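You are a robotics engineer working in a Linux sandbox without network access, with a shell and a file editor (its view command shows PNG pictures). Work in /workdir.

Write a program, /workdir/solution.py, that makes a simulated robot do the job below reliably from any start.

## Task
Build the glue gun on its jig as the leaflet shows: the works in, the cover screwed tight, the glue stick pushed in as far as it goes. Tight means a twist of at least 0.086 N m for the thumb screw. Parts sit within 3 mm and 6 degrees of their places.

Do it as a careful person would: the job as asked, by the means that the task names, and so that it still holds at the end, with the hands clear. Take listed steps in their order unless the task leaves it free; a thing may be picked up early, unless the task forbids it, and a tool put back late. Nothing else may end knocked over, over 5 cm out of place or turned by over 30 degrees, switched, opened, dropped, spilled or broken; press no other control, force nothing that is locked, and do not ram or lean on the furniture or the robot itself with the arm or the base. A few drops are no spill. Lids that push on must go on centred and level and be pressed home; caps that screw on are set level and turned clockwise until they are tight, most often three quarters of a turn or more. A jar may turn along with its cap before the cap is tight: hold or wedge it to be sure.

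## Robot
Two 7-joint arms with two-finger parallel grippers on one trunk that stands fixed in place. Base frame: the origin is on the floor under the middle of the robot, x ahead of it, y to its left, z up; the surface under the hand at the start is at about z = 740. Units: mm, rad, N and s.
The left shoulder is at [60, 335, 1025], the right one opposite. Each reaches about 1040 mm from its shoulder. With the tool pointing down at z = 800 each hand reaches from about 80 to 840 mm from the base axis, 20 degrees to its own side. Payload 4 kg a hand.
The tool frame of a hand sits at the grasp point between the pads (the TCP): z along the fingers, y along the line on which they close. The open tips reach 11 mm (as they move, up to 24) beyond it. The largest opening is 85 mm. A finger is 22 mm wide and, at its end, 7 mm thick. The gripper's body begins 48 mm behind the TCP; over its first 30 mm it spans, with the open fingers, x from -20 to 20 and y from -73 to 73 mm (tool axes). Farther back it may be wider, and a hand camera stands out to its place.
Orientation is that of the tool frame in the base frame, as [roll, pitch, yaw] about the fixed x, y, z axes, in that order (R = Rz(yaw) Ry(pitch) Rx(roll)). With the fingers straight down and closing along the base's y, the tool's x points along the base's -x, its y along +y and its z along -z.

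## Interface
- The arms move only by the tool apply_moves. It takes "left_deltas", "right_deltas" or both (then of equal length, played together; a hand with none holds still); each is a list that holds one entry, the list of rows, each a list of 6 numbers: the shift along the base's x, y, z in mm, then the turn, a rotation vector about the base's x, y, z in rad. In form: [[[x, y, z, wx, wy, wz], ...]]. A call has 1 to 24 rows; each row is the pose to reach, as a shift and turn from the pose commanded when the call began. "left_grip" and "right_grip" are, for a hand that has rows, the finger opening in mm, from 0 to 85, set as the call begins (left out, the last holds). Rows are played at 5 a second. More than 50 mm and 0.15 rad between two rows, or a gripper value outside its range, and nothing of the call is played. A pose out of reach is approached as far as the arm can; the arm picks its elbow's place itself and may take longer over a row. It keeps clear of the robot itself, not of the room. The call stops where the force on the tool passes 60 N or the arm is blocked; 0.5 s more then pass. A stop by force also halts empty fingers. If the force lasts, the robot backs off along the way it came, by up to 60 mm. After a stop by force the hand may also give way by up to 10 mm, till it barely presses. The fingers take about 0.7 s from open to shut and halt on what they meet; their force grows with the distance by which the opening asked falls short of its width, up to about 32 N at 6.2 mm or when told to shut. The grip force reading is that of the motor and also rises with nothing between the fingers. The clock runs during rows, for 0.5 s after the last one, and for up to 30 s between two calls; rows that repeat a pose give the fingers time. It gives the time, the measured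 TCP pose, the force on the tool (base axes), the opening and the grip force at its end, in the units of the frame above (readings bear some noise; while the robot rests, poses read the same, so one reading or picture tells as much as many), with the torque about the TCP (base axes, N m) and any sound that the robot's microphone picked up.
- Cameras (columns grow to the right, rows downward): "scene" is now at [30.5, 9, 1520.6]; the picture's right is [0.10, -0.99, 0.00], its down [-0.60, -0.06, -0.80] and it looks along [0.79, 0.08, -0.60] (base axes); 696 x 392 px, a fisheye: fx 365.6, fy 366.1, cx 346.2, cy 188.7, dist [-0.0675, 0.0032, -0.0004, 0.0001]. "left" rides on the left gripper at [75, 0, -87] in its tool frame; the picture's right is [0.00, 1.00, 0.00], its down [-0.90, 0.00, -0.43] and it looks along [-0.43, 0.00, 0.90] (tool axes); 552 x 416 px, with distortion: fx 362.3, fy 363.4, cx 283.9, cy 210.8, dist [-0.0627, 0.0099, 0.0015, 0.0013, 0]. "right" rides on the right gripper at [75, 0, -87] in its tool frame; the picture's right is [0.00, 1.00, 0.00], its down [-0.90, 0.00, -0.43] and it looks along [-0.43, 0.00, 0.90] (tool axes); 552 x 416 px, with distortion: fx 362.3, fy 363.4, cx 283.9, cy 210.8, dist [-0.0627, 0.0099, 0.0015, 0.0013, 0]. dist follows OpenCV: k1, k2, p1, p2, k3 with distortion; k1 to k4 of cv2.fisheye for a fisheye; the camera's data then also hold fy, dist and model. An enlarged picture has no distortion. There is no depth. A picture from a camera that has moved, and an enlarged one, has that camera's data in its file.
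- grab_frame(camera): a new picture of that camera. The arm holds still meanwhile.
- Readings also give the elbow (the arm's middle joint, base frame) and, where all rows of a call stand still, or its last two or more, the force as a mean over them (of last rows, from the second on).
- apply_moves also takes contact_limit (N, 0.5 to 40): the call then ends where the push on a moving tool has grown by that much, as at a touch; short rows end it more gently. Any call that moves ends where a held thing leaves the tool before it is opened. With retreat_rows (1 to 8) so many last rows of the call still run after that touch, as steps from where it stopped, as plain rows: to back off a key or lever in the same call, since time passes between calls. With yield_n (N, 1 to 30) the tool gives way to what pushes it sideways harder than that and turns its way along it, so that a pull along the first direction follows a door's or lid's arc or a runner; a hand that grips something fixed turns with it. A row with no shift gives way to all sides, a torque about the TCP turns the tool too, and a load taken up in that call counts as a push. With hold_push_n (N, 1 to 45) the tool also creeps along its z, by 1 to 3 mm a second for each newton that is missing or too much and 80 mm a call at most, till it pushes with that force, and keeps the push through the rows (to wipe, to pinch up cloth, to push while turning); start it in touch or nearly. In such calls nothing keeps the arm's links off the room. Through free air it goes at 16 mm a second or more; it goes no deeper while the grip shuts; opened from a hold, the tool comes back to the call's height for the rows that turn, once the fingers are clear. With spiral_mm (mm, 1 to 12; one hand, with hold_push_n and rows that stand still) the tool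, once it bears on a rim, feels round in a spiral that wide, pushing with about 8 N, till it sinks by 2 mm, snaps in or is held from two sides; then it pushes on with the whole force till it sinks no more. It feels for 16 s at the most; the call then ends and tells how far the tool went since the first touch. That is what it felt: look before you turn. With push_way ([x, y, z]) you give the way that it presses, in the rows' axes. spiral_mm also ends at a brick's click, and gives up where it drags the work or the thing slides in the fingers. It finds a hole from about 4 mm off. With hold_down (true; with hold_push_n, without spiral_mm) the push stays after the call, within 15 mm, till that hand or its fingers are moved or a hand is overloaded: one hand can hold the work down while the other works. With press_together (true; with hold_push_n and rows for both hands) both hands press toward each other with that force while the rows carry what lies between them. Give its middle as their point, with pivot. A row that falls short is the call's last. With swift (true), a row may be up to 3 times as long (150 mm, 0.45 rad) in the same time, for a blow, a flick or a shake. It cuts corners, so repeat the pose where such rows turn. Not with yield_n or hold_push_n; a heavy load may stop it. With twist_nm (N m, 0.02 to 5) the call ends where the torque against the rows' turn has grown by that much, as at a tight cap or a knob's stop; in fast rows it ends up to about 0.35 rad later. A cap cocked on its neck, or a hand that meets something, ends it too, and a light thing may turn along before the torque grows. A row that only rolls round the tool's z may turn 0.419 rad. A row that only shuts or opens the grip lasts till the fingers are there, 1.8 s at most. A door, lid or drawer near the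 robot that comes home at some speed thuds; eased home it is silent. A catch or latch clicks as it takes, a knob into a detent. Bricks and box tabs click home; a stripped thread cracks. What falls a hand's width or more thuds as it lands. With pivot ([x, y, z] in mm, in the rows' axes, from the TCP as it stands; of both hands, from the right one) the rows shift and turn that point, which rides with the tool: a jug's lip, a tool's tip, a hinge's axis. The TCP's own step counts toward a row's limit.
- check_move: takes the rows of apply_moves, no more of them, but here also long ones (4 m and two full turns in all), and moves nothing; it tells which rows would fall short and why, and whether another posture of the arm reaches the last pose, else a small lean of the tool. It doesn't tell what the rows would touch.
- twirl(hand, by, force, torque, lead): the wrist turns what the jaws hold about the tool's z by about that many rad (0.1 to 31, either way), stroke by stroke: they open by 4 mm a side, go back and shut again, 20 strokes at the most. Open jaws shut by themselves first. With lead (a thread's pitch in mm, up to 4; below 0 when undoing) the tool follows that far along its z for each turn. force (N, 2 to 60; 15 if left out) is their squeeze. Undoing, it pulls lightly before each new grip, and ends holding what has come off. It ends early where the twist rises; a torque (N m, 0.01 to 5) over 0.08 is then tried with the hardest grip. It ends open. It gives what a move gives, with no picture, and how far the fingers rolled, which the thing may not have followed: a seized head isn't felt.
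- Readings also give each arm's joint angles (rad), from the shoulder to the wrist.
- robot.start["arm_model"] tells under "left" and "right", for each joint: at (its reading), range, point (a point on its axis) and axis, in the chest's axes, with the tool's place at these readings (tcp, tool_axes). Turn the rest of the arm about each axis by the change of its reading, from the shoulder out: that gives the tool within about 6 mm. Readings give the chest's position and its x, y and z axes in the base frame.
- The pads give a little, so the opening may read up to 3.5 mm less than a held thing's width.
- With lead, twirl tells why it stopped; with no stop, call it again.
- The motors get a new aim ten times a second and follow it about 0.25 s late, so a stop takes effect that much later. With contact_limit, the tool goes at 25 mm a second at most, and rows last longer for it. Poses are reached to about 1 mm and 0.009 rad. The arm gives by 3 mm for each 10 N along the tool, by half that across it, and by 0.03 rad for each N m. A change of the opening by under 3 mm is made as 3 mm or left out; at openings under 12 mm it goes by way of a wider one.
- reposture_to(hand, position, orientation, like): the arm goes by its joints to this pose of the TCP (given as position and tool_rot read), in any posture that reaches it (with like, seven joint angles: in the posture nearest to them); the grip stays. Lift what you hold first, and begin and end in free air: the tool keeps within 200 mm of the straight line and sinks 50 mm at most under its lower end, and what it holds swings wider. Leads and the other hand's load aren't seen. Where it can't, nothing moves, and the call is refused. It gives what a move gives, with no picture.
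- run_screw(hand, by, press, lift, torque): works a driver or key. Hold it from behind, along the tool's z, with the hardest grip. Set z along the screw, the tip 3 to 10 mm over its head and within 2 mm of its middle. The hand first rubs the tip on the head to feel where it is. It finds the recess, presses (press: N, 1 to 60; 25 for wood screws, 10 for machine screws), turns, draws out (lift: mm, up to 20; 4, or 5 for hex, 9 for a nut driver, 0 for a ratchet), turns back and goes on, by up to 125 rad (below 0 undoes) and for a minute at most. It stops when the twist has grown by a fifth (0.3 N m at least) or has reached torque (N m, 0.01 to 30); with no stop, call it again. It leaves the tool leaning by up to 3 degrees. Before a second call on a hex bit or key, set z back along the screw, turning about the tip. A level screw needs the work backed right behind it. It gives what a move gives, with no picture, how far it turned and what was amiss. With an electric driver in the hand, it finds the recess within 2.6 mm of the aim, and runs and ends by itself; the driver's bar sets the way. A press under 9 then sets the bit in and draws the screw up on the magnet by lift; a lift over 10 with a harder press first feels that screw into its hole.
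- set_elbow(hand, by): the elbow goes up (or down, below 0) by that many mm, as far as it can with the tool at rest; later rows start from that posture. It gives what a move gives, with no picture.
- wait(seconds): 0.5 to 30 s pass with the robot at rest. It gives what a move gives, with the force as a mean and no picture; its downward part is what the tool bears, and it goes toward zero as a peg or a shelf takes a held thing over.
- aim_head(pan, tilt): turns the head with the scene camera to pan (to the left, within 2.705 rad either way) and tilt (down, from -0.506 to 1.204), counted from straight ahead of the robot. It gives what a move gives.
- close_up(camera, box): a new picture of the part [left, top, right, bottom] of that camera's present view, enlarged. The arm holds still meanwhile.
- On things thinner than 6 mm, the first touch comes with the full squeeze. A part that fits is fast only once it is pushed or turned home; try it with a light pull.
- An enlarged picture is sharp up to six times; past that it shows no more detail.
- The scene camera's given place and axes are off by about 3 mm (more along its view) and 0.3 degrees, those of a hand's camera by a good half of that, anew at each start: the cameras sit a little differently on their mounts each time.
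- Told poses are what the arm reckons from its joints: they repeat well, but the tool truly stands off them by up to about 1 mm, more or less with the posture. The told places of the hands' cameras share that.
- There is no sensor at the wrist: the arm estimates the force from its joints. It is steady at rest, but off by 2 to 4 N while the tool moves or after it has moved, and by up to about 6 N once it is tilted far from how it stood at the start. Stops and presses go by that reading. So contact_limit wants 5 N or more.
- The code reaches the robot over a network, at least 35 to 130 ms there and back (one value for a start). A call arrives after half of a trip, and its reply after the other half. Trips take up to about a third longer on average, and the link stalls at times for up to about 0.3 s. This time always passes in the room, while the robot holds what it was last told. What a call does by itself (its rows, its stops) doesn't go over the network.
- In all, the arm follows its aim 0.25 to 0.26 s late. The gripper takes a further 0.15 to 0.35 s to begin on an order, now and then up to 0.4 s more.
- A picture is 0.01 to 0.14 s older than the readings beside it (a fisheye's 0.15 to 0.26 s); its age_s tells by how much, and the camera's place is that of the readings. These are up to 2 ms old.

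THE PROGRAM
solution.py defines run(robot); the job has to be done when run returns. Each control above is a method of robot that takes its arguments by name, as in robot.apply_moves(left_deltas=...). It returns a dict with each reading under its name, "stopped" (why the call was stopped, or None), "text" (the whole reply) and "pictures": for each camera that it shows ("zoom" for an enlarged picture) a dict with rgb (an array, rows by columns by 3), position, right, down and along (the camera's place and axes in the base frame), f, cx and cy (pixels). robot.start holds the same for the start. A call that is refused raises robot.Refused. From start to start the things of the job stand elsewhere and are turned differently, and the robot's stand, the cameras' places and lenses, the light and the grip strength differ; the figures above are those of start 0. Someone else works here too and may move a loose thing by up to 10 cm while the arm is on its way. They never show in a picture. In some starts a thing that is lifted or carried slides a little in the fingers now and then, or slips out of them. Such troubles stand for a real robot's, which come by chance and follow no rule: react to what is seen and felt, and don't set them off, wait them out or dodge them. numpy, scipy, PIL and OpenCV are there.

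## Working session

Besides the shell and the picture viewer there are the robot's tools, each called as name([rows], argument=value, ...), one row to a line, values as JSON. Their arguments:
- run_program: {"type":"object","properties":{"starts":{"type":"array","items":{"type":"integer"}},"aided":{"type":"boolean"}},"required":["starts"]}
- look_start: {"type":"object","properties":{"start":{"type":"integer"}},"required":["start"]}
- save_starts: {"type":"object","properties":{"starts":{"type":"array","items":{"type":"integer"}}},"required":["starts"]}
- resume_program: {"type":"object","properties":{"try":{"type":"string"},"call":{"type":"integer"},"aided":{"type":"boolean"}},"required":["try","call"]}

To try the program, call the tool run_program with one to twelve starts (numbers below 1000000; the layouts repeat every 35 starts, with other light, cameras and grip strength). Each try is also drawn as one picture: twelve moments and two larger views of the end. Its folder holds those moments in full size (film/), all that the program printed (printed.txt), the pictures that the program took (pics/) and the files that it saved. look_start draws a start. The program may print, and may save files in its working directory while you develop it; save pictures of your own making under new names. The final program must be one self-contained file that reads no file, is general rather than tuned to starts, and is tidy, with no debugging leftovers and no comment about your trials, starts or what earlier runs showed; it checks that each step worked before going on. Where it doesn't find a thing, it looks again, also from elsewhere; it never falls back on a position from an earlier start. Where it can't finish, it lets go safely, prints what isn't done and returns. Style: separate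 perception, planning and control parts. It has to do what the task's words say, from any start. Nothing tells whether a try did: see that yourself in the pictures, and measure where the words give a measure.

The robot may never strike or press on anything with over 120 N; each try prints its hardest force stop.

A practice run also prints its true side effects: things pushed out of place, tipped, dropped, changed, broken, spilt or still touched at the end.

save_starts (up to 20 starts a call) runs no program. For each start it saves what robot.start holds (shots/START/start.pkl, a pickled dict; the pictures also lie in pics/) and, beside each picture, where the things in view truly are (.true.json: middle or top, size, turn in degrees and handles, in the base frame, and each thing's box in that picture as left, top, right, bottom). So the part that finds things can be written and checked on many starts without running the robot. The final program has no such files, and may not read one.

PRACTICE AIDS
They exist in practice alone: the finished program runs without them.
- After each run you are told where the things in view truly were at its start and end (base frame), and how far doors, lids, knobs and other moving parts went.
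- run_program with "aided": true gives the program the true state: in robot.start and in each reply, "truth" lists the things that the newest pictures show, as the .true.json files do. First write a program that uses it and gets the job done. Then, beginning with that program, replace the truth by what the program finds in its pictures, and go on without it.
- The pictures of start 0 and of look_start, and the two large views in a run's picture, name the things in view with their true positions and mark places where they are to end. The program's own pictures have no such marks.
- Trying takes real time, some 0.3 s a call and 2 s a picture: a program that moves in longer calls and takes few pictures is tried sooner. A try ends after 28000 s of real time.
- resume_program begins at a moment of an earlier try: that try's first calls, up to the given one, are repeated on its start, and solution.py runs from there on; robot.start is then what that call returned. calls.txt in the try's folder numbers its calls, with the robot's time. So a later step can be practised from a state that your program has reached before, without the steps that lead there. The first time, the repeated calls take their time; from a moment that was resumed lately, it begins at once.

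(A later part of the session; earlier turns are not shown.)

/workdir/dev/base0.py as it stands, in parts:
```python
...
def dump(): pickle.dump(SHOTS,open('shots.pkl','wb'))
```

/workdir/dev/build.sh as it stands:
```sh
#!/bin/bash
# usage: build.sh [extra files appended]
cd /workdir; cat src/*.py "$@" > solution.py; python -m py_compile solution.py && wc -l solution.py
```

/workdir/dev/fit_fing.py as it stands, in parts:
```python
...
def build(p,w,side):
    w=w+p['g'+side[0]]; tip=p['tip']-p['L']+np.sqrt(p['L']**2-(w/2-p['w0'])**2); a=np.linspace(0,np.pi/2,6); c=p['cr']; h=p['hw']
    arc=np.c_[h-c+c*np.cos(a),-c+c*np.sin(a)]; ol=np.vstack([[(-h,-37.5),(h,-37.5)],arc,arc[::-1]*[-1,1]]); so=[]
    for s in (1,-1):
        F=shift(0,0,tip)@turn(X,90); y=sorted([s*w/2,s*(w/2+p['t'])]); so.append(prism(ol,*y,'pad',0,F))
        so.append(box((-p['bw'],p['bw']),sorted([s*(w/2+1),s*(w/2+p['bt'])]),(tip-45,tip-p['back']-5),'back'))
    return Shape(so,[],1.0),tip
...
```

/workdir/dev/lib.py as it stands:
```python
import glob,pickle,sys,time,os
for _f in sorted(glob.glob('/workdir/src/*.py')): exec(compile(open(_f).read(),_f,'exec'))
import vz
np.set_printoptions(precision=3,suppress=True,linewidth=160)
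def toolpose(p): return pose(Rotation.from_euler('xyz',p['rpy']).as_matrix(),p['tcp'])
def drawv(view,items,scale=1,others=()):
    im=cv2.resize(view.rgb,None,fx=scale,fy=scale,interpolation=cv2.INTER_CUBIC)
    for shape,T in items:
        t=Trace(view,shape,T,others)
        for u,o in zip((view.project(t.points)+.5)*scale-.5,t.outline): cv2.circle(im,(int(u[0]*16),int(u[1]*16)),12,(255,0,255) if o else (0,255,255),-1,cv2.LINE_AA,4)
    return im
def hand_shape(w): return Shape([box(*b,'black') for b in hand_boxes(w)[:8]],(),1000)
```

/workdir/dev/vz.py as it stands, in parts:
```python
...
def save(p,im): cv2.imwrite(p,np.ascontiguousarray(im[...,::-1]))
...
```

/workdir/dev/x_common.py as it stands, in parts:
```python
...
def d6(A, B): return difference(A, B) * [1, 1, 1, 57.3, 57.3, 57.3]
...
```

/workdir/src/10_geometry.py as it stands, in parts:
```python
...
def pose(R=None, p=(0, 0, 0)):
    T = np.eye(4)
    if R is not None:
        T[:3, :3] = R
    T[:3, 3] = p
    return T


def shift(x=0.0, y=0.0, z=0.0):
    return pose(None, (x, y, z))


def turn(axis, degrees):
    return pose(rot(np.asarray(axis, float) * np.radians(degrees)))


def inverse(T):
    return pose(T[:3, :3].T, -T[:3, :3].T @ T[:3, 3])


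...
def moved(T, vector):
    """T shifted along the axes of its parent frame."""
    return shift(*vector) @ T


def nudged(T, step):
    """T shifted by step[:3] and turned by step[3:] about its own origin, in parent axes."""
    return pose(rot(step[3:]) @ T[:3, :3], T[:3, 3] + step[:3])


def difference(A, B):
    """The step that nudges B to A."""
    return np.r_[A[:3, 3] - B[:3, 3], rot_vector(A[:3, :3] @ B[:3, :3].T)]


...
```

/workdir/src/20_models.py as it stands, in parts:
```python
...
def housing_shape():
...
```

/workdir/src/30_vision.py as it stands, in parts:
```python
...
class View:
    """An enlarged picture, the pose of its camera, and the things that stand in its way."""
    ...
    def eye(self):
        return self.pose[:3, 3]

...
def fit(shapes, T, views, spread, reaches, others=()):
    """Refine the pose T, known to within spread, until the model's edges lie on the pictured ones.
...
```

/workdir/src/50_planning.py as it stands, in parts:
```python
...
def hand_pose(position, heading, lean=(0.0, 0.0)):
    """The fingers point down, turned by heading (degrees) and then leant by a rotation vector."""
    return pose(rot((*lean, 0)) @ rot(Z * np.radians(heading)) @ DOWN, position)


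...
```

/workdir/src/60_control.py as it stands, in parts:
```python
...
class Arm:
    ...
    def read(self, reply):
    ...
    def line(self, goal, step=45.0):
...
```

run_program(starts=[6], aided=true)

```text
start 6: the program ran to its end; ended at 64 s after 57 calls; force stops 0; side effects: none; picture: runs/009_start6/film.png
truly, at the start (base frame, mm): heater middle [753.0, 282.0, 758.0], turned -90.0 degrees; red stick sleeve middle [641.0, 361.0, 758.0], turned -4.0 degrees; white feed carriage middle [702.0, 325.0, 758.0], turned 71.0 degrees; black stick guide middle [711.0, 253.0, 758.0], turned -26.0 degrees; glue gun trigger middle [511.0, 240.0, 748.0], turned 92.0 degrees; power switch middle [747.0, 389.0, 762.0], turned 112.0 degrees; pilot light module middle [774.0, 371.0, 761.0], turned -89.0 degrees; battery cell middle [623.0, 311.0, 757.0], turned -90.0 degrees; charging module middle [671.0, 369.0, 757.0], turned -98.0 degrees; glue gun cover middle [666.0, -179.0, 755.0], turned -90.0 degrees; long glue stick middle [799.0, -175.0, 763.0], turned -90.0 degrees; thumb screw middle [741.0, -66.0, 748.0], turned -43.0 degrees; thumb screw middle [593.0, -145.0, 761.0], turned -90.0 degrees; thumb screw middle [504.0, -222.0, 748.0], turned -67.0 degrees; right gun parts board middle [688.0, -175.0, 752.0], turned -90.0 degrees; left gun parts board middle [678.0, 310.0, 748.0], turned -90.0 degrees
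truly, at the end (base frame, mm): heater middle [753.0, 282.0, 758.0], turned -90.0 degrees; red stick sleeve middle [641.0, 361.0, 758.0], turned -4.0 degrees; white feed carriage middle [702.0, 325.0, 758.0], turned 71.0 degrees; black stick guide middle [711.0, 253.0, 758.0], turned -26.0 degrees; glue gun trigger middle [511.0, 240.0, 748.0], turned 92.0 degrees; power switch middle [747.0, 389.0, 762.0], turned 112.0 degrees; pilot light module middle [774.0, 371.0, 761.0], turned -89.0 degrees; battery cell middle [623.0, 311.0, 757.0], turned -90.0 degrees; charging module middle [671.0, 369.0, 757.0], turned -98.0 degrees; glue gun cover middle [666.0, -179.0, 755.0], turned -90.0 degrees; long glue stick middle [799.0, -175.0, 763.0], turned -90.0 degrees; thumb screw middle [741.0, -66.0, 748.0], turned -43.0 degrees; thumb screw middle [593.0, -145.0, 761.0], turned -90.0 degrees; thumb screw middle [504.0, -222.0, 748.0], turned -67.0 degrees; glue gun jig middle [678.0, 80.0, 750.0], turned -90.0 degrees; glue gun housing middle [673.0, 72.0, 765.0], turned -90.0 degrees
s much as was asked; the commanded pose now lies on the row's line, as far along as the tool got [480.   60.4 763.8] [-1.9 -0.6  1.6] 1.8999999999999986 739.1233453712346
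time: 27.4
left_position: [480.0, 60.4, 763.8]
left_tool_rot: [3.141, 0.002, 3.142]
left_wrist_force: [-1.9, -0.6, 1.6]
left_ft_torque: [0.07, -0.13, 0.04]
left_width: 0.0
left_grasp_force: 15.9
left_joint angles: [0.119, 0.972, -0.784, 1.644, 0.845, 0.895, 1.899]
left_elbow: [403.1, 297.0, 1265.9]
right_position: [509.3, -189.6, 1046.1]
right_tool_rot: [-3.141, 0.0, 3.141]
right_wrist_force: [0.5, -0.5, -0.5]
right_ft_torque: [0.07, 0.13, -0.02]
right_width: 85.2
right_grasp_force: 0.0
right_joint angles: [-0.178, 0.51, -0.803, 1.342, 0.361, 1.44, 2.534]
right_elbow: [255.8, -373.1, 1394.1]
left joints allow a turn about the tool's z of: [1.396, -6.283]
chest position: [-0.2, 0.0, 1024.6]
chest axes: [[1.0, 0.0, 0.0], [0.0, 1.0, 0.0], [0.0, 0.0, 1.0]]
head pan, tilt: [-0.03, 0.73]
stopped in row 7 (left hand): the force on the tool changed by as much as was asked; the commanded pose now lies on the row's line, as far along as the tool got
wait [480.1  60.4 763.8] [-1.8 -0.5  1. ]
up [ 0.4 -0.4  0.1  0.   0.   0. ] [-1.5  0.3 -0.5]
[0.   0.3  0.7  0.03 0.   0.21]
touch 1 stopped in row 15 (left hand): the force on the tool changed by as much as was asked; the commanded pose now lies on the row's line, as far along as the tool got [479.9  59.6 763.6] [-2.2 -0.1  2.2] 3.6000000000000014 738.9233453712346
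wait [480.   59.5 763.6] [-2.  -0.3  1.6]
up [ 0.1   0.7   0.3  -0.13  0.   -0.53] [-1.  -0.9  0.2]
[ 0.   -0.6  -0.2   0.38 -0.11  0.21]
touch 10 stopped in row 3 (left hand): the force on the tool changed by as much as was asked; the commanded pose now lies on the row's line, as far along as the tool got [480.6  60.1 763.7] [-0.5 -0.7  2.2] 1.3999999999999986 739.0233453712347
wait [480.7  60.  763.7] [-0.4 -0.9  1.6]
up [-0.1  -0.3   0.2   0.   -0.11  0.  ] [-0.6 -0.2 -0.6]
jaws 30 30.0 0.0 1.4
jaws 26 25.9 0.0 1.3
jaws 22 22.1 0.0 1.5
jaws 18 18.0 0.1 1.3
jaws 15 14.9 0.0 1.3
jaws 12 12.0 0.1 1.3
jaws 9 9.6 0.1 1.3
jaws 6 5.3 0.0 1.5
jaws 0 0.0 15.0 0.9
jaws 10 10.1 0.1 1.2
jaws 14 13.9 0.0 1.0
jaws 17 16.8 0.1 1.3
dict_keys(['stopped', 'text', 'left hand would fall short', 'truth', 'pictures']) left hand would fall short: row 2, 3, 4 (row 2: joint 4 at its end (1 is at the shoulder); short by 341.0 mm and 0.0 rad; another posture of the arm reaches the last pose)
every row is in reach
```

```bash
cd /workdir && head -c 3500 runs/009_start6/printed.txt; ls runs/009_start6
```

```text
mount left [-0.12 -0.55 -0.17  0.02 -0.03 -0.13]
dict_keys(['stopped', 'text', '3.66 times; it has an f, cx and cy of its own', 'truth', 'pictures'])
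first [ 0.1  -0.2   0.    0.21  0.    0.02] [-1.2  0.   0.7]
again [ 0.    0.6  -0.5  -0.38 -0.    0.09] [-0.7 -0.8  0.9]
again [ 0.1  -1.    0.7   0.09  0.    0.02] [-0.6 -0.8  1. ]
again [ 0.    0.4  -0.5   0.09  0.    0.02] [-1.3 -1.   1.2]
again [ 0.1   0.3  -0.5   0.09  0.    0.02] [-1.3 -0.9  1.2]
step (0.3, 0, 0) [0.   0.5  0.9  0.09 0.   0.09] [-1.3 -1.   0.6]
step (0, 0.3, 0) [-0.3  -0.6  -0.3  -0.21  0.   -0.32] [-0.5  0.1  0.8]
step (0, 0, 0.3) [-0.2   0.2   0.5  -0.21 -0.    0.21] [-0.4  0.2  0.2]
step (-0.15, -0.15, 0) [ 0.65 -0.65 -0.2   0.32  0.    0.21] [-1.2  0.2  0.1]
step (1, 0, 0) [-0.75  1.05 -0.5  -0.21  0.   -0.32] [-1.9 -0.2 -0.3]
step (0, -1, 0) [ 0.25 -0.85  0.6   0.09 -0.   -0.03] [-0.8  0.3  0.1]
step (0, 0, -10) [-0.05  0.05 -0.5   0.09 -0.   -0.03] [-0.7  0.1  1.8]
step (0, 0, 10) [ 0.65  0.15  0.5   0.02 -0.11  0.09] [-1.1  0.5 -1.3]
turn 0.3 [-0.65  0.15 -0.8   0.09 -0.   -0.19] [-0.5  0.6 -0.9]
turn -0.3 [ 0.45  0.15  0.7   0.09 -0.11  0.02] [-1.1  0.6 -1.4]
turn 1 [ 0.45  0.25 -0.3  -0.37  0.41 -0.01] [-0.1 -0.1  0.7]
width 0.0 24.676654628765434
[-0.6  -0.3   0.3  -0.03  0.34  0.03]
touch 3 stopped in row 7 (left hand): the force on the tool changed by as much as was asked; the commanded pose now lies on the row's line, as far along as the tool got [480.   60.4 763.8] [-1.9 -0.6  1.6] 1.8999999999999986 739.1233453712346
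time: 27.4
left_position: [480.0, 60.4, 763.8]
left_tool_rot: [3.141, 0.002, 3.142]
left_wrist_force: [-1.9, -0.6, 1.6]
left_ft_torque: [0.07, -0.13, 0.04]
left_width: 0.0
left_grasp_force: 15.9
left_joint angles: [0.119, 0.972, -0.784, 1.644, 0.845, 0.895, 1.899]
left_elbow: [403.1, 297.0, 1265.9]
right_position: [509.3, -189.6, 1046.1]
right_tool_rot: [-3.141, 0.0, 3.141]
right_wrist_force: [0.5, -0.5, -0.5]
right_ft_torque: [0.07, 0.13, -0.02]
right_width: 85.2
right_grasp_force: 0.0
right_joint angles: [-0.178, 0.51, -0.803, 1.342, 0.361, 1.44, 2.534]
right_elbow: [255.8, -373.1, 1394.1]
left joints allow a turn about the tool's z of: [1.396, -6.283]
chest position: [-0.2, 0.0, 1024.6]
chest axes: [[1.0, 0.0, 0.0], [0.0, 1.0, 0.0], [0.0, 0.0, 1.0]]
head pan, tilt: [-0.03, 0.73]
stopped in row 7 (left hand): the force on the tool changed by as much as was asked; the commanded pose now lies on the row's line, as far along as the tool got
wait [480.1  60.4 763.8] [-1.8 -0.5  1. ]
up [ 0.4 -0.4  0.1  0.   0.   0. ] [-1.5  0.3 -0.5]
[0.   0.3  0.7  0.03 0.   0.21]
touch 1 stopped in row 15 (left hand): the force on the tool changed by as much as was asked; the commanded pose now lies on the row's line, as far along as the tool got [479.9  59.6 763.6] [-2.2 -0.1  2.2] 3.6000000000000014 738.9233453712346
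wait [480.   59.5 763.6] [-2.  -0.3  1.6]
up [ 0.1   0.7   0.3  -0.13  0.   -0.53] [-1.  -0.9  0.2]
[ 0.   -0.6  -0.2   0.38 -0.11  0.21]
touch 10 stopped in row 3 (left hand): the force on the tool changed by as much as was asked; the commanded pose now lies on the row's line, as far along as the tool got [480.6  60.1 763.7] [-0.5 -0.7  2.2] 1.3999999999999986 739.0233453712347
wait [480.7  60.  763.7] [-0.4 -0.9  1.6]
up [-0.1  -0.3   0.2   0.   -0.11  0.  ] [-0.6 -0.2 -0.6]
jaws 30 30.0 0.0 1.4
jaws 26 25.9 0.0 1.3
jaws 22 22.1 0.0 1.5
jaws 18 18.0 0.1 1.3
jaws 15 14.9 0.0 1.3
jaws 12 12.0 0.1 1.3
jaws 9 9.6 0.1 1.3
jaws 6 5.3 0.0 1.5
jacalls.txt
film
film.png
n000.jpg
pics
printed.txt
solution.py
```

```bash
cd /workdir && cat > dev/x1.py <<'E'
def run(robot):
    L = Arm(robot, "left")
    T = hand_pose((660, 60, 830), 0); C = L.pose.copy()
    def go(poses, **k):
        nonlocal C
        L.read(robot.apply_moves(left_deltas=[[difference(P, C).tolist() for P in poses]], **k)); C = poses[-1]
        return d6(L.pose, C), (np.array(L.reply["left_joint angles"]) * 1000).astype(int), L.reply["left_elbow"]
    print("arrive", *go(L.line(T) + [T]))
    for i in range(3): print("hold1", *go([T]))
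    for i in range(2): print("hold5", *go([T] * 5))
    L.read(robot.wait(seconds=2)); print("wait", d6(L.pose, C))
    for ax in (1, 0):
        for s in (1, -1):
            for i in range(6):
                T = moved(T, np.eye(3)[ax] * .3 * s); print("step", ax, s, *go([T, T]))
    for i in range(3):
        print("up", *go([moved(T, (0, 0, 15))] * 2)); print("down", *go([moved(T, (0, 0, 10)), moved(T, (0, 0, 5)), T, T]))
    for i in range(8):
        T = moved(T, (0, 0, -2)); print("sink", *go([T, T]))
E
dev/build.sh dev/x_common.py dev/x1.py
```

```text
658 solution.py
```

run_program(starts=[6], aided=true)

```text
start 6: the program ran to its end; ended at 49 s after 45 calls; force stops 0; side effects: none; picture: runs/010_start6/film.png
truly, at the start (base frame, mm): heater middle [753.0, 282.0, 758.0], turned -90.0 degrees; red stick sleeve middle [641.0, 361.0, 758.0], turned -4.0 degrees; white feed carriage middle [702.0, 325.0, 758.0], turned 71.0 degrees; black stick guide middle [711.0, 253.0, 758.0], turned -26.0 degrees; glue gun trigger middle [511.0, 240.0, 748.0], turned 92.0 degrees; power switch middle [747.0, 389.0, 762.0], turned 112.0 degrees; pilot light module middle [774.0, 371.0, 761.0], turned -89.0 degrees; battery cell middle [623.0, 311.0, 757.0], turned -90.0 degrees; charging module middle [671.0, 369.0, 757.0], turned -98.0 degrees; glue gun cover middle [666.0, -179.0, 755.0], turned -90.0 degrees; long glue stick middle [799.0, -175.0, 763.0], turned -90.0 degrees; thumb screw middle [741.0, -66.0, 748.0], turned -43.0 degrees; thumb screw middle [593.0, -145.0, 761.0], turned -90.0 degrees; thumb screw middle [504.0, -222.0, 748.0], turned -67.0 degrees; right gun parts board middle [688.0, -175.0, 752.0], turned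 -90.0 degrees; left gun parts board middle [678.0, 310.0, 748.0], turned -90.0 degrees
truly, at the end (base frame, mm): heater middle [753.0, 282.0, 758.0], turned -90.0 degrees; red stick sleeve middle [641.0, 361.0, 758.0], turned -4.0 degrees; white feed carriage middle [702.0, 325.0, 758.0], turned 71.0 degrees; black stick guide middle [711.0, 253.0, 758.0], turned -26.0 degrees; glue gun trigger middle [511.0, 240.0, 748.0], turned 92.0 degrees; power switch middle [747.0, 389.0, 762.0], turned 112.0 degrees; pilot light module middle [774.0, 371.0, 761.0], turned -89.0 degrees; battery cell middle [623.0, 311.0, 757.0], turned -90.0 degrees; charging module middle [671.0, 369.0, 757.0], turned -98.0 degrees; glue gun cover middle [666.0, -179.0, 755.0], turned -90.0 degrees; long glue stick middle [799.0, -175.0, 763.0], turned -90.0 degrees; thumb screw middle [741.0, -66.0, 748.0], turned -43.0 degrees; thumb screw middle [593.0, -145.0, 761.0], turned -90.0 degrees; thumb screw middle [504.0, -222.0, 748.0], turned -67.0 degrees; glue gun housing middle [673.0, 72.0, 765.0], turned -90.0 degrees; glue gun jig middle [678.0, 80.0, 750.0], turned -90.0 degrees
.1   0.3   0.2  -0.03 -0.11  0.02] [ 155 1161 -843  850  773 1372 2377] [441.0, 278.1, 1196.9]
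step 0 1 [-0.4   0.4   0.2  -0.03 -0.11  0.02] [ 155 1161 -843  850  773 1372 2377] [441.0, 278.1, 1196.9]
step 0 1 [ 0.   -0.2  -0.1  -0.03 -0.11  0.02] [ 157 1164 -843  845  773 1375 2379] [440.9, 277.0, 1196.1]
step 0 1 [-0.2  -0.1   0.1  -0.03 -0.11  0.02] [ 157 1164 -843  845  773 1375 2379] [440.9, 277.0, 1196.1]
step 0 -1 [ 0.1  -0.1   0.   -0.03 -0.11  0.02] [ 157 1164 -843  845  773 1375 2379] [440.9, 277.0, 1196.1]
step 0 -1 [ 0.4  -0.1   0.   -0.03 -0.11  0.02] [ 157 1164 -843  845  773 1375 2379] [440.9, 277.0, 1196.1]
step 0 -1 [-0.1   0.2   0.1  -0.03 -0.11  0.02] [ 155 1161 -843  850  773 1372 2377] [441.2, 278.2, 1197.0]
step 0 -1 [ 0.1   0.1  -0.1  -0.03 -0.11  0.02] [ 155 1161 -843  850  773 1372 2377] [441.2, 278.2, 1197.0]
step 0 -1 [ 0.4   0.1  -0.1  -0.03 -0.11  0.02] [ 155 1161 -843  850  773 1372 2377] [441.2, 278.2, 1197.0]
step 0 -1 [ 0.7   0.1  -0.1  -0.03 -0.11  0.02] [ 155 1161 -843  850  773 1372 2377] [441.2, 278.2, 1197.0]
up [-0.1   0.2   0.1  -0.03 -0.11  0.02] [ 159 1143 -846  838  764 1398 2382] [437.0, 277.1, 1204.0]
down [-0.1   0.   -0.2  -0.03 -0.11  0.02] [ 157 1159 -838  853  770 1370 2375] [439.9, 277.0, 1197.1]
up [-0.2   0.2  -0.1  -0.03 -0.11  0.02] [ 159 1141 -841  838  759 1396 2384] [436.9, 277.0, 1204.0]
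down [ 0.   -0.3  -0.5  -0.03 -0.11  0.02] [ 157 1159 -834  853  766 1368 2377] [440.0, 277.0, 1198.0]
up [ 0.   -0.1   0.3  -0.03 -0.11  0.02] [ 161 1141 -838  834  756 1396 2388] [437.0, 275.9, 1204.0]
down [ 0.3  -0.1  -0.4  -0.03 -0.11  0.02] [ 152 1166 -859  852  787 1375 2370] [441.0, 279.0, 1194.9]
sink [ 0.4  -0.2  -0.7  -0.03 -0.11  0.02] [ 152 1168 -857  853  789 1372 2368] [441.9, 279.0, 1193.7]
sink [ 0.5  -0.1  -0.5  -0.03 -0.11  0.02] [ 152 1169 -855  855  789 1368 2368] [441.8, 278.9, 1193.0]
sink [ 0.2  -0.1  -0.5  -0.03 -0.11  0.02] [ 152 1173 -855  857  791 1365 2367] [443.1, 279.1, 1192.9]
sink [ 0.3  -0.2  -0.7  -0.03 -0.11  0.02] [ 152 1175 -853  860  791 1361 2367] [442.8, 279.1, 1192.0]
sink [ 0.1  -0.2  -0.7  -0.03 -0.11  0.02] [ 150 1176 -853  862  792 1356 2365] [442.9, 278.9, 1191.0]
sink [ 0.6   0.   -0.3  -0.03 -0.11  0.02] [ 152 1178 -852  864  792 1354 2365] [444.0, 278.9, 1190.0]
sink [ 0.5  -0.1  -0.6  -0.03 -0.11  0.02] [ 150 1182 -850  866  794 1349 2363] [443.9, 278.9, 1189.0]
sink [ 0.4  -0.2  -0.5  -0.03 -0.11  0.02] [ 150 1183 -850  867  794 1346 2363] [443.9, 279.1, 1188.0]
```

```bash
cd /workdir
head -22 runs/010_start6/printed.txt
```

```text
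arrive [-0.1   0.1   0.   -0.03 -0.11  0.02] [ 155 1161 -843  853  775 1372 2374] [440.0, 278.2, 1196.9]
hold1 [-0.4   0.1   0.   -0.03 -0.11  0.02] [ 154 1159 -843  855  773 1370 2374] [440.0, 278.2, 1196.9]
hold1 [-0.4   0.1   0.   -0.03 -0.11  0.02] [ 154 1159 -843  855  773 1370 2374] [440.0, 278.2, 1196.9]
hold1 [-0.4   0.1  -0.1  -0.03 -0.11  0.02] [ 154 1159 -843  855  773 1370 2374] [440.0, 278.2, 1196.9]
hold5 [-0.4   0.1   0.   -0.03 -0.11  0.02] [ 154 1159 -843  855  773 1370 2374] [440.0, 278.2, 1196.9]
hold5 [-0.4   0.1   0.   -0.03 -0.11  0.02] [ 154 1159 -843  855  773 1370 2374] [440.0, 278.2, 1196.9]
wait [-0.4   0.1   0.   -0.03 -0.11  0.02]
step 1 1 [-0.4  -0.2   0.   -0.03 -0.11  0.02] [ 154 1159 -843  855  773 1370 2374] [440.0, 278.2, 1196.9]
step 1 1 [-0.4  -0.5   0.   -0.03 -0.11  0.02] [ 154 1159 -843  855  773 1370 2374] [440.0, 278.2, 1196.9]
step 1 1 [ 0.    0.4   0.   -0.03 -0.11  0.02] [ 152 1159 -843  859  773 1368 2374] [440.1, 279.1, 1197.9]
step 1 1 [ 0.    0.    0.   -0.03 -0.11  0.02] [ 152 1159 -843  859  773 1368 2374] [440.1, 279.1, 1197.9]
step 1 1 [ 0.   -0.3   0.   -0.03 -0.11  0.02] [ 152 1159 -843  859  773 1368 2374] [440.1, 279.1, 1197.9]
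step 1 1 [ 0.   -0.6   0.   -0.03 -0.11  0.02] [ 152 1159 -843  859  773 1368 2374] [440.1, 279.1, 1197.9]
step 1 -1 [ 0.   -0.3   0.   -0.03 -0.11  0.02] [ 152 1159 -843  859  773 1368 2374] [440.1, 279.1, 1197.9]
step 1 -1 [ 0.    0.    0.   -0.03 -0.11  0.02] [ 152 1159 -843  859  773 1368 2374] [440.1, 279.1, 1197.9]
step 1 -1 [ 0.    0.3   0.   -0.03 -0.11  0.02] [ 152 1159 -843  859  773 1368 2374] [440.1, 279.1, 1197.9]
step 1 -1 [ 0.    0.6   0.   -0.03 -0.11  0.02] [ 152 1159 -843  859  773 1368 2374] [440.1, 279.1, 1197.9]
step 1 -1 [-0.3  -0.3  -0.1  -0.03 -0.11  0.02] [ 155 1159 -843  855  773 1370 2374] [439.9, 278.1, 1197.0]
step 1 -1 [-0.2   0.1   0.   -0.03 -0.11  0.02] [ 154 1159 -843  855  773 1370 2374] [439.9, 278.1, 1197.0]
step 0 1 [ 0.4   0.3   0.   -0.03 -0.11  0.02] [ 155 1162 -843  850  773 1374 2377] [441.0, 278.1, 1196.9]
step 0 1 [ 0.2   0.3   0.3  -0.03 -0.11  0.02] [ 155 1161 -843  850  773 1372 2377] [441.0, 278.1, 1196.9]
step 0 1 [-0.1   0.3   0.2  -0.03 -0.11  0.02] [ 155 1161 -843  850  773 1372 2377] [441.0, 278.1, 1196.9]
```

```bash
cd /workdir && cat > dev/x1.py <<'E'
def run(robot):
    L = Arm(robot, "left")
    T = hand_pose((690, 60, 830), 0); C = L.pose.copy(); out = []
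    def go(poses, tag, **k):
        nonlocal C
        L.read(robot.apply_moves(left_deltas=[[difference(P, C).tolist() for P in poses]], **k)); C = poses[-1]
        p = robot.close_up(camera="left", box=[150, 100, 420, 300])["pictures"]["zoom"]
        out.append((tag, C, L.pose, dict(p)))
    go(L.line(T) + [T], "arrive")
    for i in range(2): go([T], "hold")
    for ax in (1, 0):
        for s in (1, -1):
            for i in range(6):
                T = moved(T, np.eye(3)[ax] * .25 * s); go([T, T], f"step{ax}{s}")
    for s in (1, -1):
        for i in range(5):
            T = nudged(T, np.array([0, 0, 0, .002 * s, 0, 0])); go([T, T], f"rx{s}")
    for i in range(3):
        go([moved(T, (0, 0, 15))] * 2, "up"); go([moved(T, (0, 0, 10)), moved(T, (0, 0, 5)), T, T], "down")
    for i in range(8):
        T = moved(T, (0, 0, -2)); go([T, T], "sink")
    pickle.dump((out, robot.start["truth"] + L.reply["truth"]), open("o.pkl", "wb"))
E
dev/build.sh dev/x_common.py dev/x1.py
cat > dev/t.py <<'E'
from lib import *
out,truth=pickle.load(open(sorted(glob.glob('../runs/*/o.pkl'))[-1],'rb'))
H=housing_shape(); T=shift(740,72,752)@turn(Z,-90); V=[View(o[3],np.eye(4),.001) for o in out]
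T,_=fit(H,T,V[:1],[3,3,3,.01,.01,.02],[4,3,2,2,1.5,1,1,.5,.5,.3,.3]); print(T)
vz.save('/tmp/a.png',drawv(V[0],[(H,T)]))
for (tag,C,M,p),v in zip(out,V):
    F,_=fit(H,T,[v],[3,3,3,.01,.01,.02],[1.5,1,1,.5,.5,.3,.3]); true=T@inverse(F)@v.pose@inverse(V[0].pose)@out[0][2]; k=np.array([1,1,1,1e3,1e3,1e3])
    print(f'{tag:8}','cmd',(difference(C,out[0][1])*k).round(2)[:4],'told-cmd',(difference(M,C)*k).round(1),'true-told',(difference(true,M)*k).round(2))
E
```

```text
661 solution.py
```

run_program(starts=[6], aided=true)

```text
start 6: the program ran to its end; ended at 58 s after 102 calls; force stops 0; side effects: none; picture: runs/011_start6/film.png
truly, at the start (base frame, mm): heater middle [753.0, 282.0, 758.0], turned -90.0 degrees; red stick sleeve middle [641.0, 361.0, 758.0], turned -4.0 degrees; white feed carriage middle [702.0, 325.0, 758.0], turned 71.0 degrees; black stick guide middle [711.0, 253.0, 758.0], turned -26.0 degrees; glue gun trigger middle [511.0, 240.0, 748.0], turned 92.0 degrees; power switch middle [747.0, 389.0, 762.0], turned 112.0 degrees; pilot light module middle [774.0, 371.0, 761.0], turned -89.0 degrees; battery cell middle [623.0, 311.0, 757.0], turned -90.0 degrees; charging module middle [671.0, 369.0, 757.0], turned -98.0 degrees; glue gun cover middle [666.0, -179.0, 755.0], turned -90.0 degrees; long glue stick middle [799.0, -175.0, 763.0], turned -90.0 degrees; thumb screw middle [741.0, -66.0, 748.0], turned -43.0 degrees; thumb screw middle [593.0, -145.0, 761.0], turned -90.0 degrees; thumb screw middle [504.0, -222.0, 748.0], turned -67.0 degrees; right gun parts board middle [688.0, -175.0, 752.0], turned -90.0 degrees; left gun parts board middle [678.0, 310.0, 748.0], turned -90.0 degrees
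truly, at the end (base frame, mm): heater middle [753.0, 282.0, 758.0], turned -90.0 degrees; red stick sleeve middle [641.0, 361.0, 758.0], turned -4.0 degrees; white feed carriage middle [702.0, 325.0, 758.0], turned 71.0 degrees; black stick guide middle [711.0, 253.0, 758.0], turned -26.0 degrees; glue gun trigger middle [511.0, 240.0, 748.0], turned 92.0 degrees; power switch middle [747.0, 389.0, 762.0], turned 112.0 degrees; pilot light module middle [774.0, 371.0, 761.0], turned -89.0 degrees; battery cell middle [623.0, 311.0, 757.0], turned -90.0 degrees; charging module middle [671.0, 369.0, 757.0], turned -98.0 degrees; glue gun cover middle [666.0, -179.0, 755.0], turned -90.0 degrees; long glue stick middle [799.0, -175.0, 763.0], turned -90.0 degrees; thumb screw middle [741.0, -66.0, 748.0], turned -43.0 degrees; thumb screw middle [593.0, -145.0, 761.0], turned -90.0 degrees; thumb screw middle [504.0, -222.0, 748.0], turned -67.0 degrees; glue gun housing middle [673.0, 72.0, 765.0], turned -90.0 degrees; glue gun jig middle [678.0, 80.0, 750.0], turned -90.0 degrees
```

```bash
cd /workdir/dev && python t.py
```

```text
[[  0.002   1.     -0.007 740.815]
 [ -1.      0.002   0.004  71.552]
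 [  0.004   0.007   1.    751.578]
 [  0.      0.      0.      1.   ]]
arrive   cmd [0. 0. 0. 0.] told-cmd [ 0.2 -0.2  0.7 -0.6 -2.   0.4] true-told [ 0.06  0.01  0.03 -0.02  0.92 -0.15]
hold     cmd [0. 0. 0. 0.] told-cmd [ 0.4  0.1 -0.4 -0.6 -2.   0.4] true-told [ 0.16  0.11  0.   -0.17  0.43  0.62]
hold     cmd [0. 0. 0. 0.] told-cmd [ 0.3  0.1 -0.5 -0.6 -2.   0.4] true-told [0.23 0.09 0.07 0.48 0.94 0.34]
step11   cmd [0.   0.25 0.   0.  ] told-cmd [ 0.3 -0.1 -0.4 -0.6 -2.   0.4] true-told [0.22 0.06 0.02 0.36 0.46 0.59]
step11   cmd [0.  0.5 0.  0. ] told-cmd [ 0.3 -0.4 -0.4 -0.6 -2.   0.4] true-told [0.2  0.03 0.03 0.85 0.61 0.41]
step11   cmd [0.   0.75 0.   0.  ] told-cmd [ 0.3 -0.6 -0.4 -0.6 -2.   0.4] true-told [0.21 0.06 0.04 0.66 0.46 0.53]
step11   cmd [0. 1. 0. 0.] told-cmd [ 0.3 -0.9 -0.4 -0.6 -2.   0.4] true-told [0.22 0.04 0.05 0.72 0.89 0.47]
step11   cmd [0.   1.25 0.   0.  ] told-cmd [ 0.6 -0.2 -0.3 -0.6 -2.   0.4] true-told [-0.01  0.19  0.05  0.13  0.97  0.52]
step11   cmd [0.  1.5 0.  0. ] told-cmd [ 0.5 -0.5 -0.5 -0.6 -2.   0.4] true-told [0.03 0.14 0.1  0.6  0.42 0.57]
step1-1  cmd [0.   1.25 0.   0.  ] told-cmd [ 0.5 -0.2 -0.4 -0.6 -2.   0.4] true-told [0.04 0.18 0.02 0.32 0.68 0.44]
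step1-1  cmd [0. 1. 0. 0.] told-cmd [ 0.5  0.  -0.4 -0.6 -2.   0.4] true-told [0.03 0.16 0.01 0.34 0.34 0.61]
step1-1  cmd [0.   0.75 0.   0.  ] told-cmd [ 0.5  0.2 -0.4 -0.6 -2.   0.4] true-told [0.02 0.18 0.03 0.17 0.28 0.63]
step1-1  cmd [0.  0.5 0.  0. ] told-cmd [ 0.4 -0.4 -0.5 -0.6 -2.   0.4] true-told [ 0.01  0.09 -0.05 -0.35 -0.15  0.88]
step1-1  cmd [0.   0.25 0.   0.  ] told-cmd [ 0.4 -0.1 -0.4 -0.6 -2.   0.4] true-told [0.12 0.04 0.04 0.4  0.71 0.42]
step1-1  cmd [0. 0. 0. 0.] told-cmd [ 0.4  0.1 -0.4 -0.6 -2.   0.4] true-told [0.08 0.03 0.03 0.47 0.4  0.55]
step01   cmd [0.25 0.   0.   0.  ] told-cmd [ 0.1  0.1 -0.4 -0.6 -2.   0.4] true-told [0.1  0.03 0.04 0.42 0.87 0.44]
step01   cmd [0.5 0.  0.  0. ] told-cmd [-0.1  0.1 -0.4 -0.6 -2.   0.4] true-told [0.08 0.05 0.03 0.11 0.66 0.5 ]
step01   cmd [0.75 0.   0.   0.  ] told-cmd [-0.4  0.1 -0.4 -0.6 -2.   0.4] true-told [0.08 0.04 0.01 0.37 0.47 0.51]
step01   cmd [1. 0. 0. 0.] told-cmd [-0.6  0.1 -0.4 -0.6 -2.   0.4] true-told [0.09 0.04 0.   0.64 0.36 0.55]
step01   cmd [1.25 0.   0.   0.  ] told-cmd [ 0.  -0.1 -0.6 -0.6 -2.   0.4] true-told [0.14 0.23 0.08 0.21 0.98 0.55]
step01   cmd [1.5 0.  0.  0. ] told-cmd [-0.1  0.  -0.4 -0.6 -2.   0.4] true-told [0.12 0.15 0.09 0.13 0.91 0.46]
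step0-1  cmd [1.25 0.   0.   0.  ] told-cmd [ 0.1  0.  -0.5 -0.6 -2.   0.4] true-told [0.08 0.14 0.15 0.49 1.07 0.42]
step0-1  cmd [1. 0. 0. 0.] told-cmd [ 0.4  0.  -0.4 -0.6 -2.   0.4] true-told [0.13 0.1  0.07 0.75 1.62 0.26]
step0-1  cmd [0.75 0.   0.   0.  ] told-cmd [ 0.6 -0.1 -0.4 -0.6 -2.   0.4] true-told [0.12 0.18 0.06 0.92 1.52 0.27]
step0-1  cmd [0.5 0.  0.  0. ] told-cmd [ 0.   0.3 -0.2 -0.6 -2.   0.4] true-told [-0.02 -0.11 -0.09 -0.05  0.03  0.67]
step0-1  cmd [0.25 0.   0.   0.  ] told-cmd [ 0.1  0.3 -0.4 -0.6 -2.   0.4] true-told [-0.01 -0.08 -0.08 -0.4  -0.13  0.77]
step0-1  cmd [0. 0. 0. 0.] told-cmd [ 0.5  0.3 -0.4 -0.6 -2.   0.4] true-told [-0.04 -0.15  0.03  0.57  0.48  0.56]
rx1      cmd [0. 0. 0. 2.] told-cmd [ 0.5  0.3 -0.3 -2.6 -2.   0.4] true-told [-0.07 -0.16 -0.08  0.78  0.33  0.56]
rx1      cmd [0. 0. 0. 4.] told-cmd [ 0.5  0.3 -0.3 -4.6 -2.   0.4] true-told [-0.05 -0.17 -0.07  0.77  0.47  0.51]
rx1      cmd [0. 0. 0. 6.] told-cmd [ 0.4  0.1 -0.1  2.6 -2.   0.6] true-told [-0.05 -0.21  0.03  0.15  0.13  0.5 ]
rx1      cmd [0. 0. 0. 8.] told-cmd [ 0.4  0.   0.1  0.6 -2.   0.6] true-told [ 0.02 -0.06 -0.01 -0.64  0.46  0.27]
rx1      cmd [ 0.  0.  0. 10.] told-cmd [ 0.4  0.   0.1 -1.4 -2.   0.6] true-told [-0.04 -0.1  -0.06 -0.23  0.15  0.36]
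rx-1     cmd [0. 0. 0. 8.] told-cmd [ 0.4  0.   0.1  0.6 -2.   0.6] true-told [ 0.   -0.07 -0.06 -0.45  0.37  0.32]
rx-1     cmd [0. 0. 0. 6.] told-cmd [ 0.4  0.   0.1  2.6 -2.   0.6] true-told [-0.   -0.09 -0.03 -0.36  0.5   0.3 ]
rx-1     cmd [0. 0. 0. 4.] told-cmd [ 0.4  0.   0.1  4.6 -2.   0.6] true-told [ 0.01 -0.08 -0.1  -0.27  0.46  0.34]
rx-1     cmd [0. 0. 0. 2.] told-cmd [ 0.3  0.   0.1 -1.4 -2.   0.6] true-told [ 0.06 -0.09  0.01 -0.92  0.67  0.06]
rx-1     cmd [ 0.  0.  0. -0.] told-cmd [ 0.4  0.1  0.1  0.6 -2.   0.6] true-told [ 0.01 -0.1  -0.05 -1.07  1.01  0.14]
up       cmd [ 0.  0. 15. -0.] told-cmd [ 0.2 -0.3  0.4  0.6 -2.   0.6] true-told [-0.13  0.05  0.04 -1.04 -2.45  0.52]
down     cmd [ 0.  0.  0. -0.] told-cmd [ 0.2  0.2 -0.5  0.6  0.   0.6] true-told [ 0.23  0.02  0.2  -0.22 -0.94  0.17]
up       cmd [ 0.  0. 15. -0.] told-cmd [ 0.1 -0.2 -0.1  0.6 -2.   0.6] true-told [-0.25  0.13  0.1  -1.74 -2.32  0.65]
down     cmd [ 0.  0.  0. -0.] told-cmd [-0.3 -0.5 -0.8  0.6 -2.   0.6] true-told [ 0.24  0.14  0.3  -1.04  0.99  0.4 ]
up       cmd [ 0.  0. 15. -0.] told-cmd [ 0.3 -0.4  0.   0.6 -2.   0.6] true-told [-0.05  0.2   0.08 -1.23 -1.61  0.11]
down     cmd [ 0.  0.  0. -0.] told-cmd [ 0.1 -0.2 -0.6  0.6 -2.   0.6] true-told [-0.02  0.11  0.22 -1.41  0.56  0.22]
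sink     cmd [ 0.  0. -2. -0.] told-cmd [-0.1 -0.3 -0.4  0.6 -2.   0.6] true-told [ 0.28  0.1   0.14 -1.35  1.49  0.23]
sink     cmd [ 0.  0. -4. -0.] told-cmd [ 0.1 -0.2 -0.1  0.6 -2.   0.6] true-told [ 0.12 -0.11  0.04 -0.3   1.07  0.18]
sink     cmd [ 0.  0. -6. -0.] told-cmd [ 0.  -0.4 -0.1  0.6 -2.   0.6] true-told [ 0.24  0.16  0.02 -1.08  1.68  0.06]
sink     cmd [ 0.  0. -8. -0.] told-cmd [ 0.  -0.3 -0.3  0.6 -2.   0.6] true-told [ 0.23  0.07  0.21 -0.88  1.41  0.33]
sink     cmd [  0.   0. -10.  -0.] told-cmd [ 0.  -0.4 -0.1  0.6 -2.   0.6] true-told [ 0.12  0.15 -0.02 -1.25  0.02  0.53]
sink     cmd [  0.   0. -12.  -0.] told-cmd [-0.1 -0.4 -0.1  0.6 -2.   0.6] true-told [ 0.32  0.18 -0.06 -1.13  1.96  0.16]
sink     cmd [  0.   0. -14.  -0.] told-cmd [ 0.1 -0.4 -0.3  0.6 -2.   0.6] true-told [ 0.05  0.17  0.18 -0.6   1.68  0.23]
sink     cmd [  0.   0. -16.  -0.] told-cmd [ 0.1  0.  -0.2  0.6 -2.   0.6] true-told [ 0.11 -0.21  0.12 -0.32  3.84 -0.41]
```

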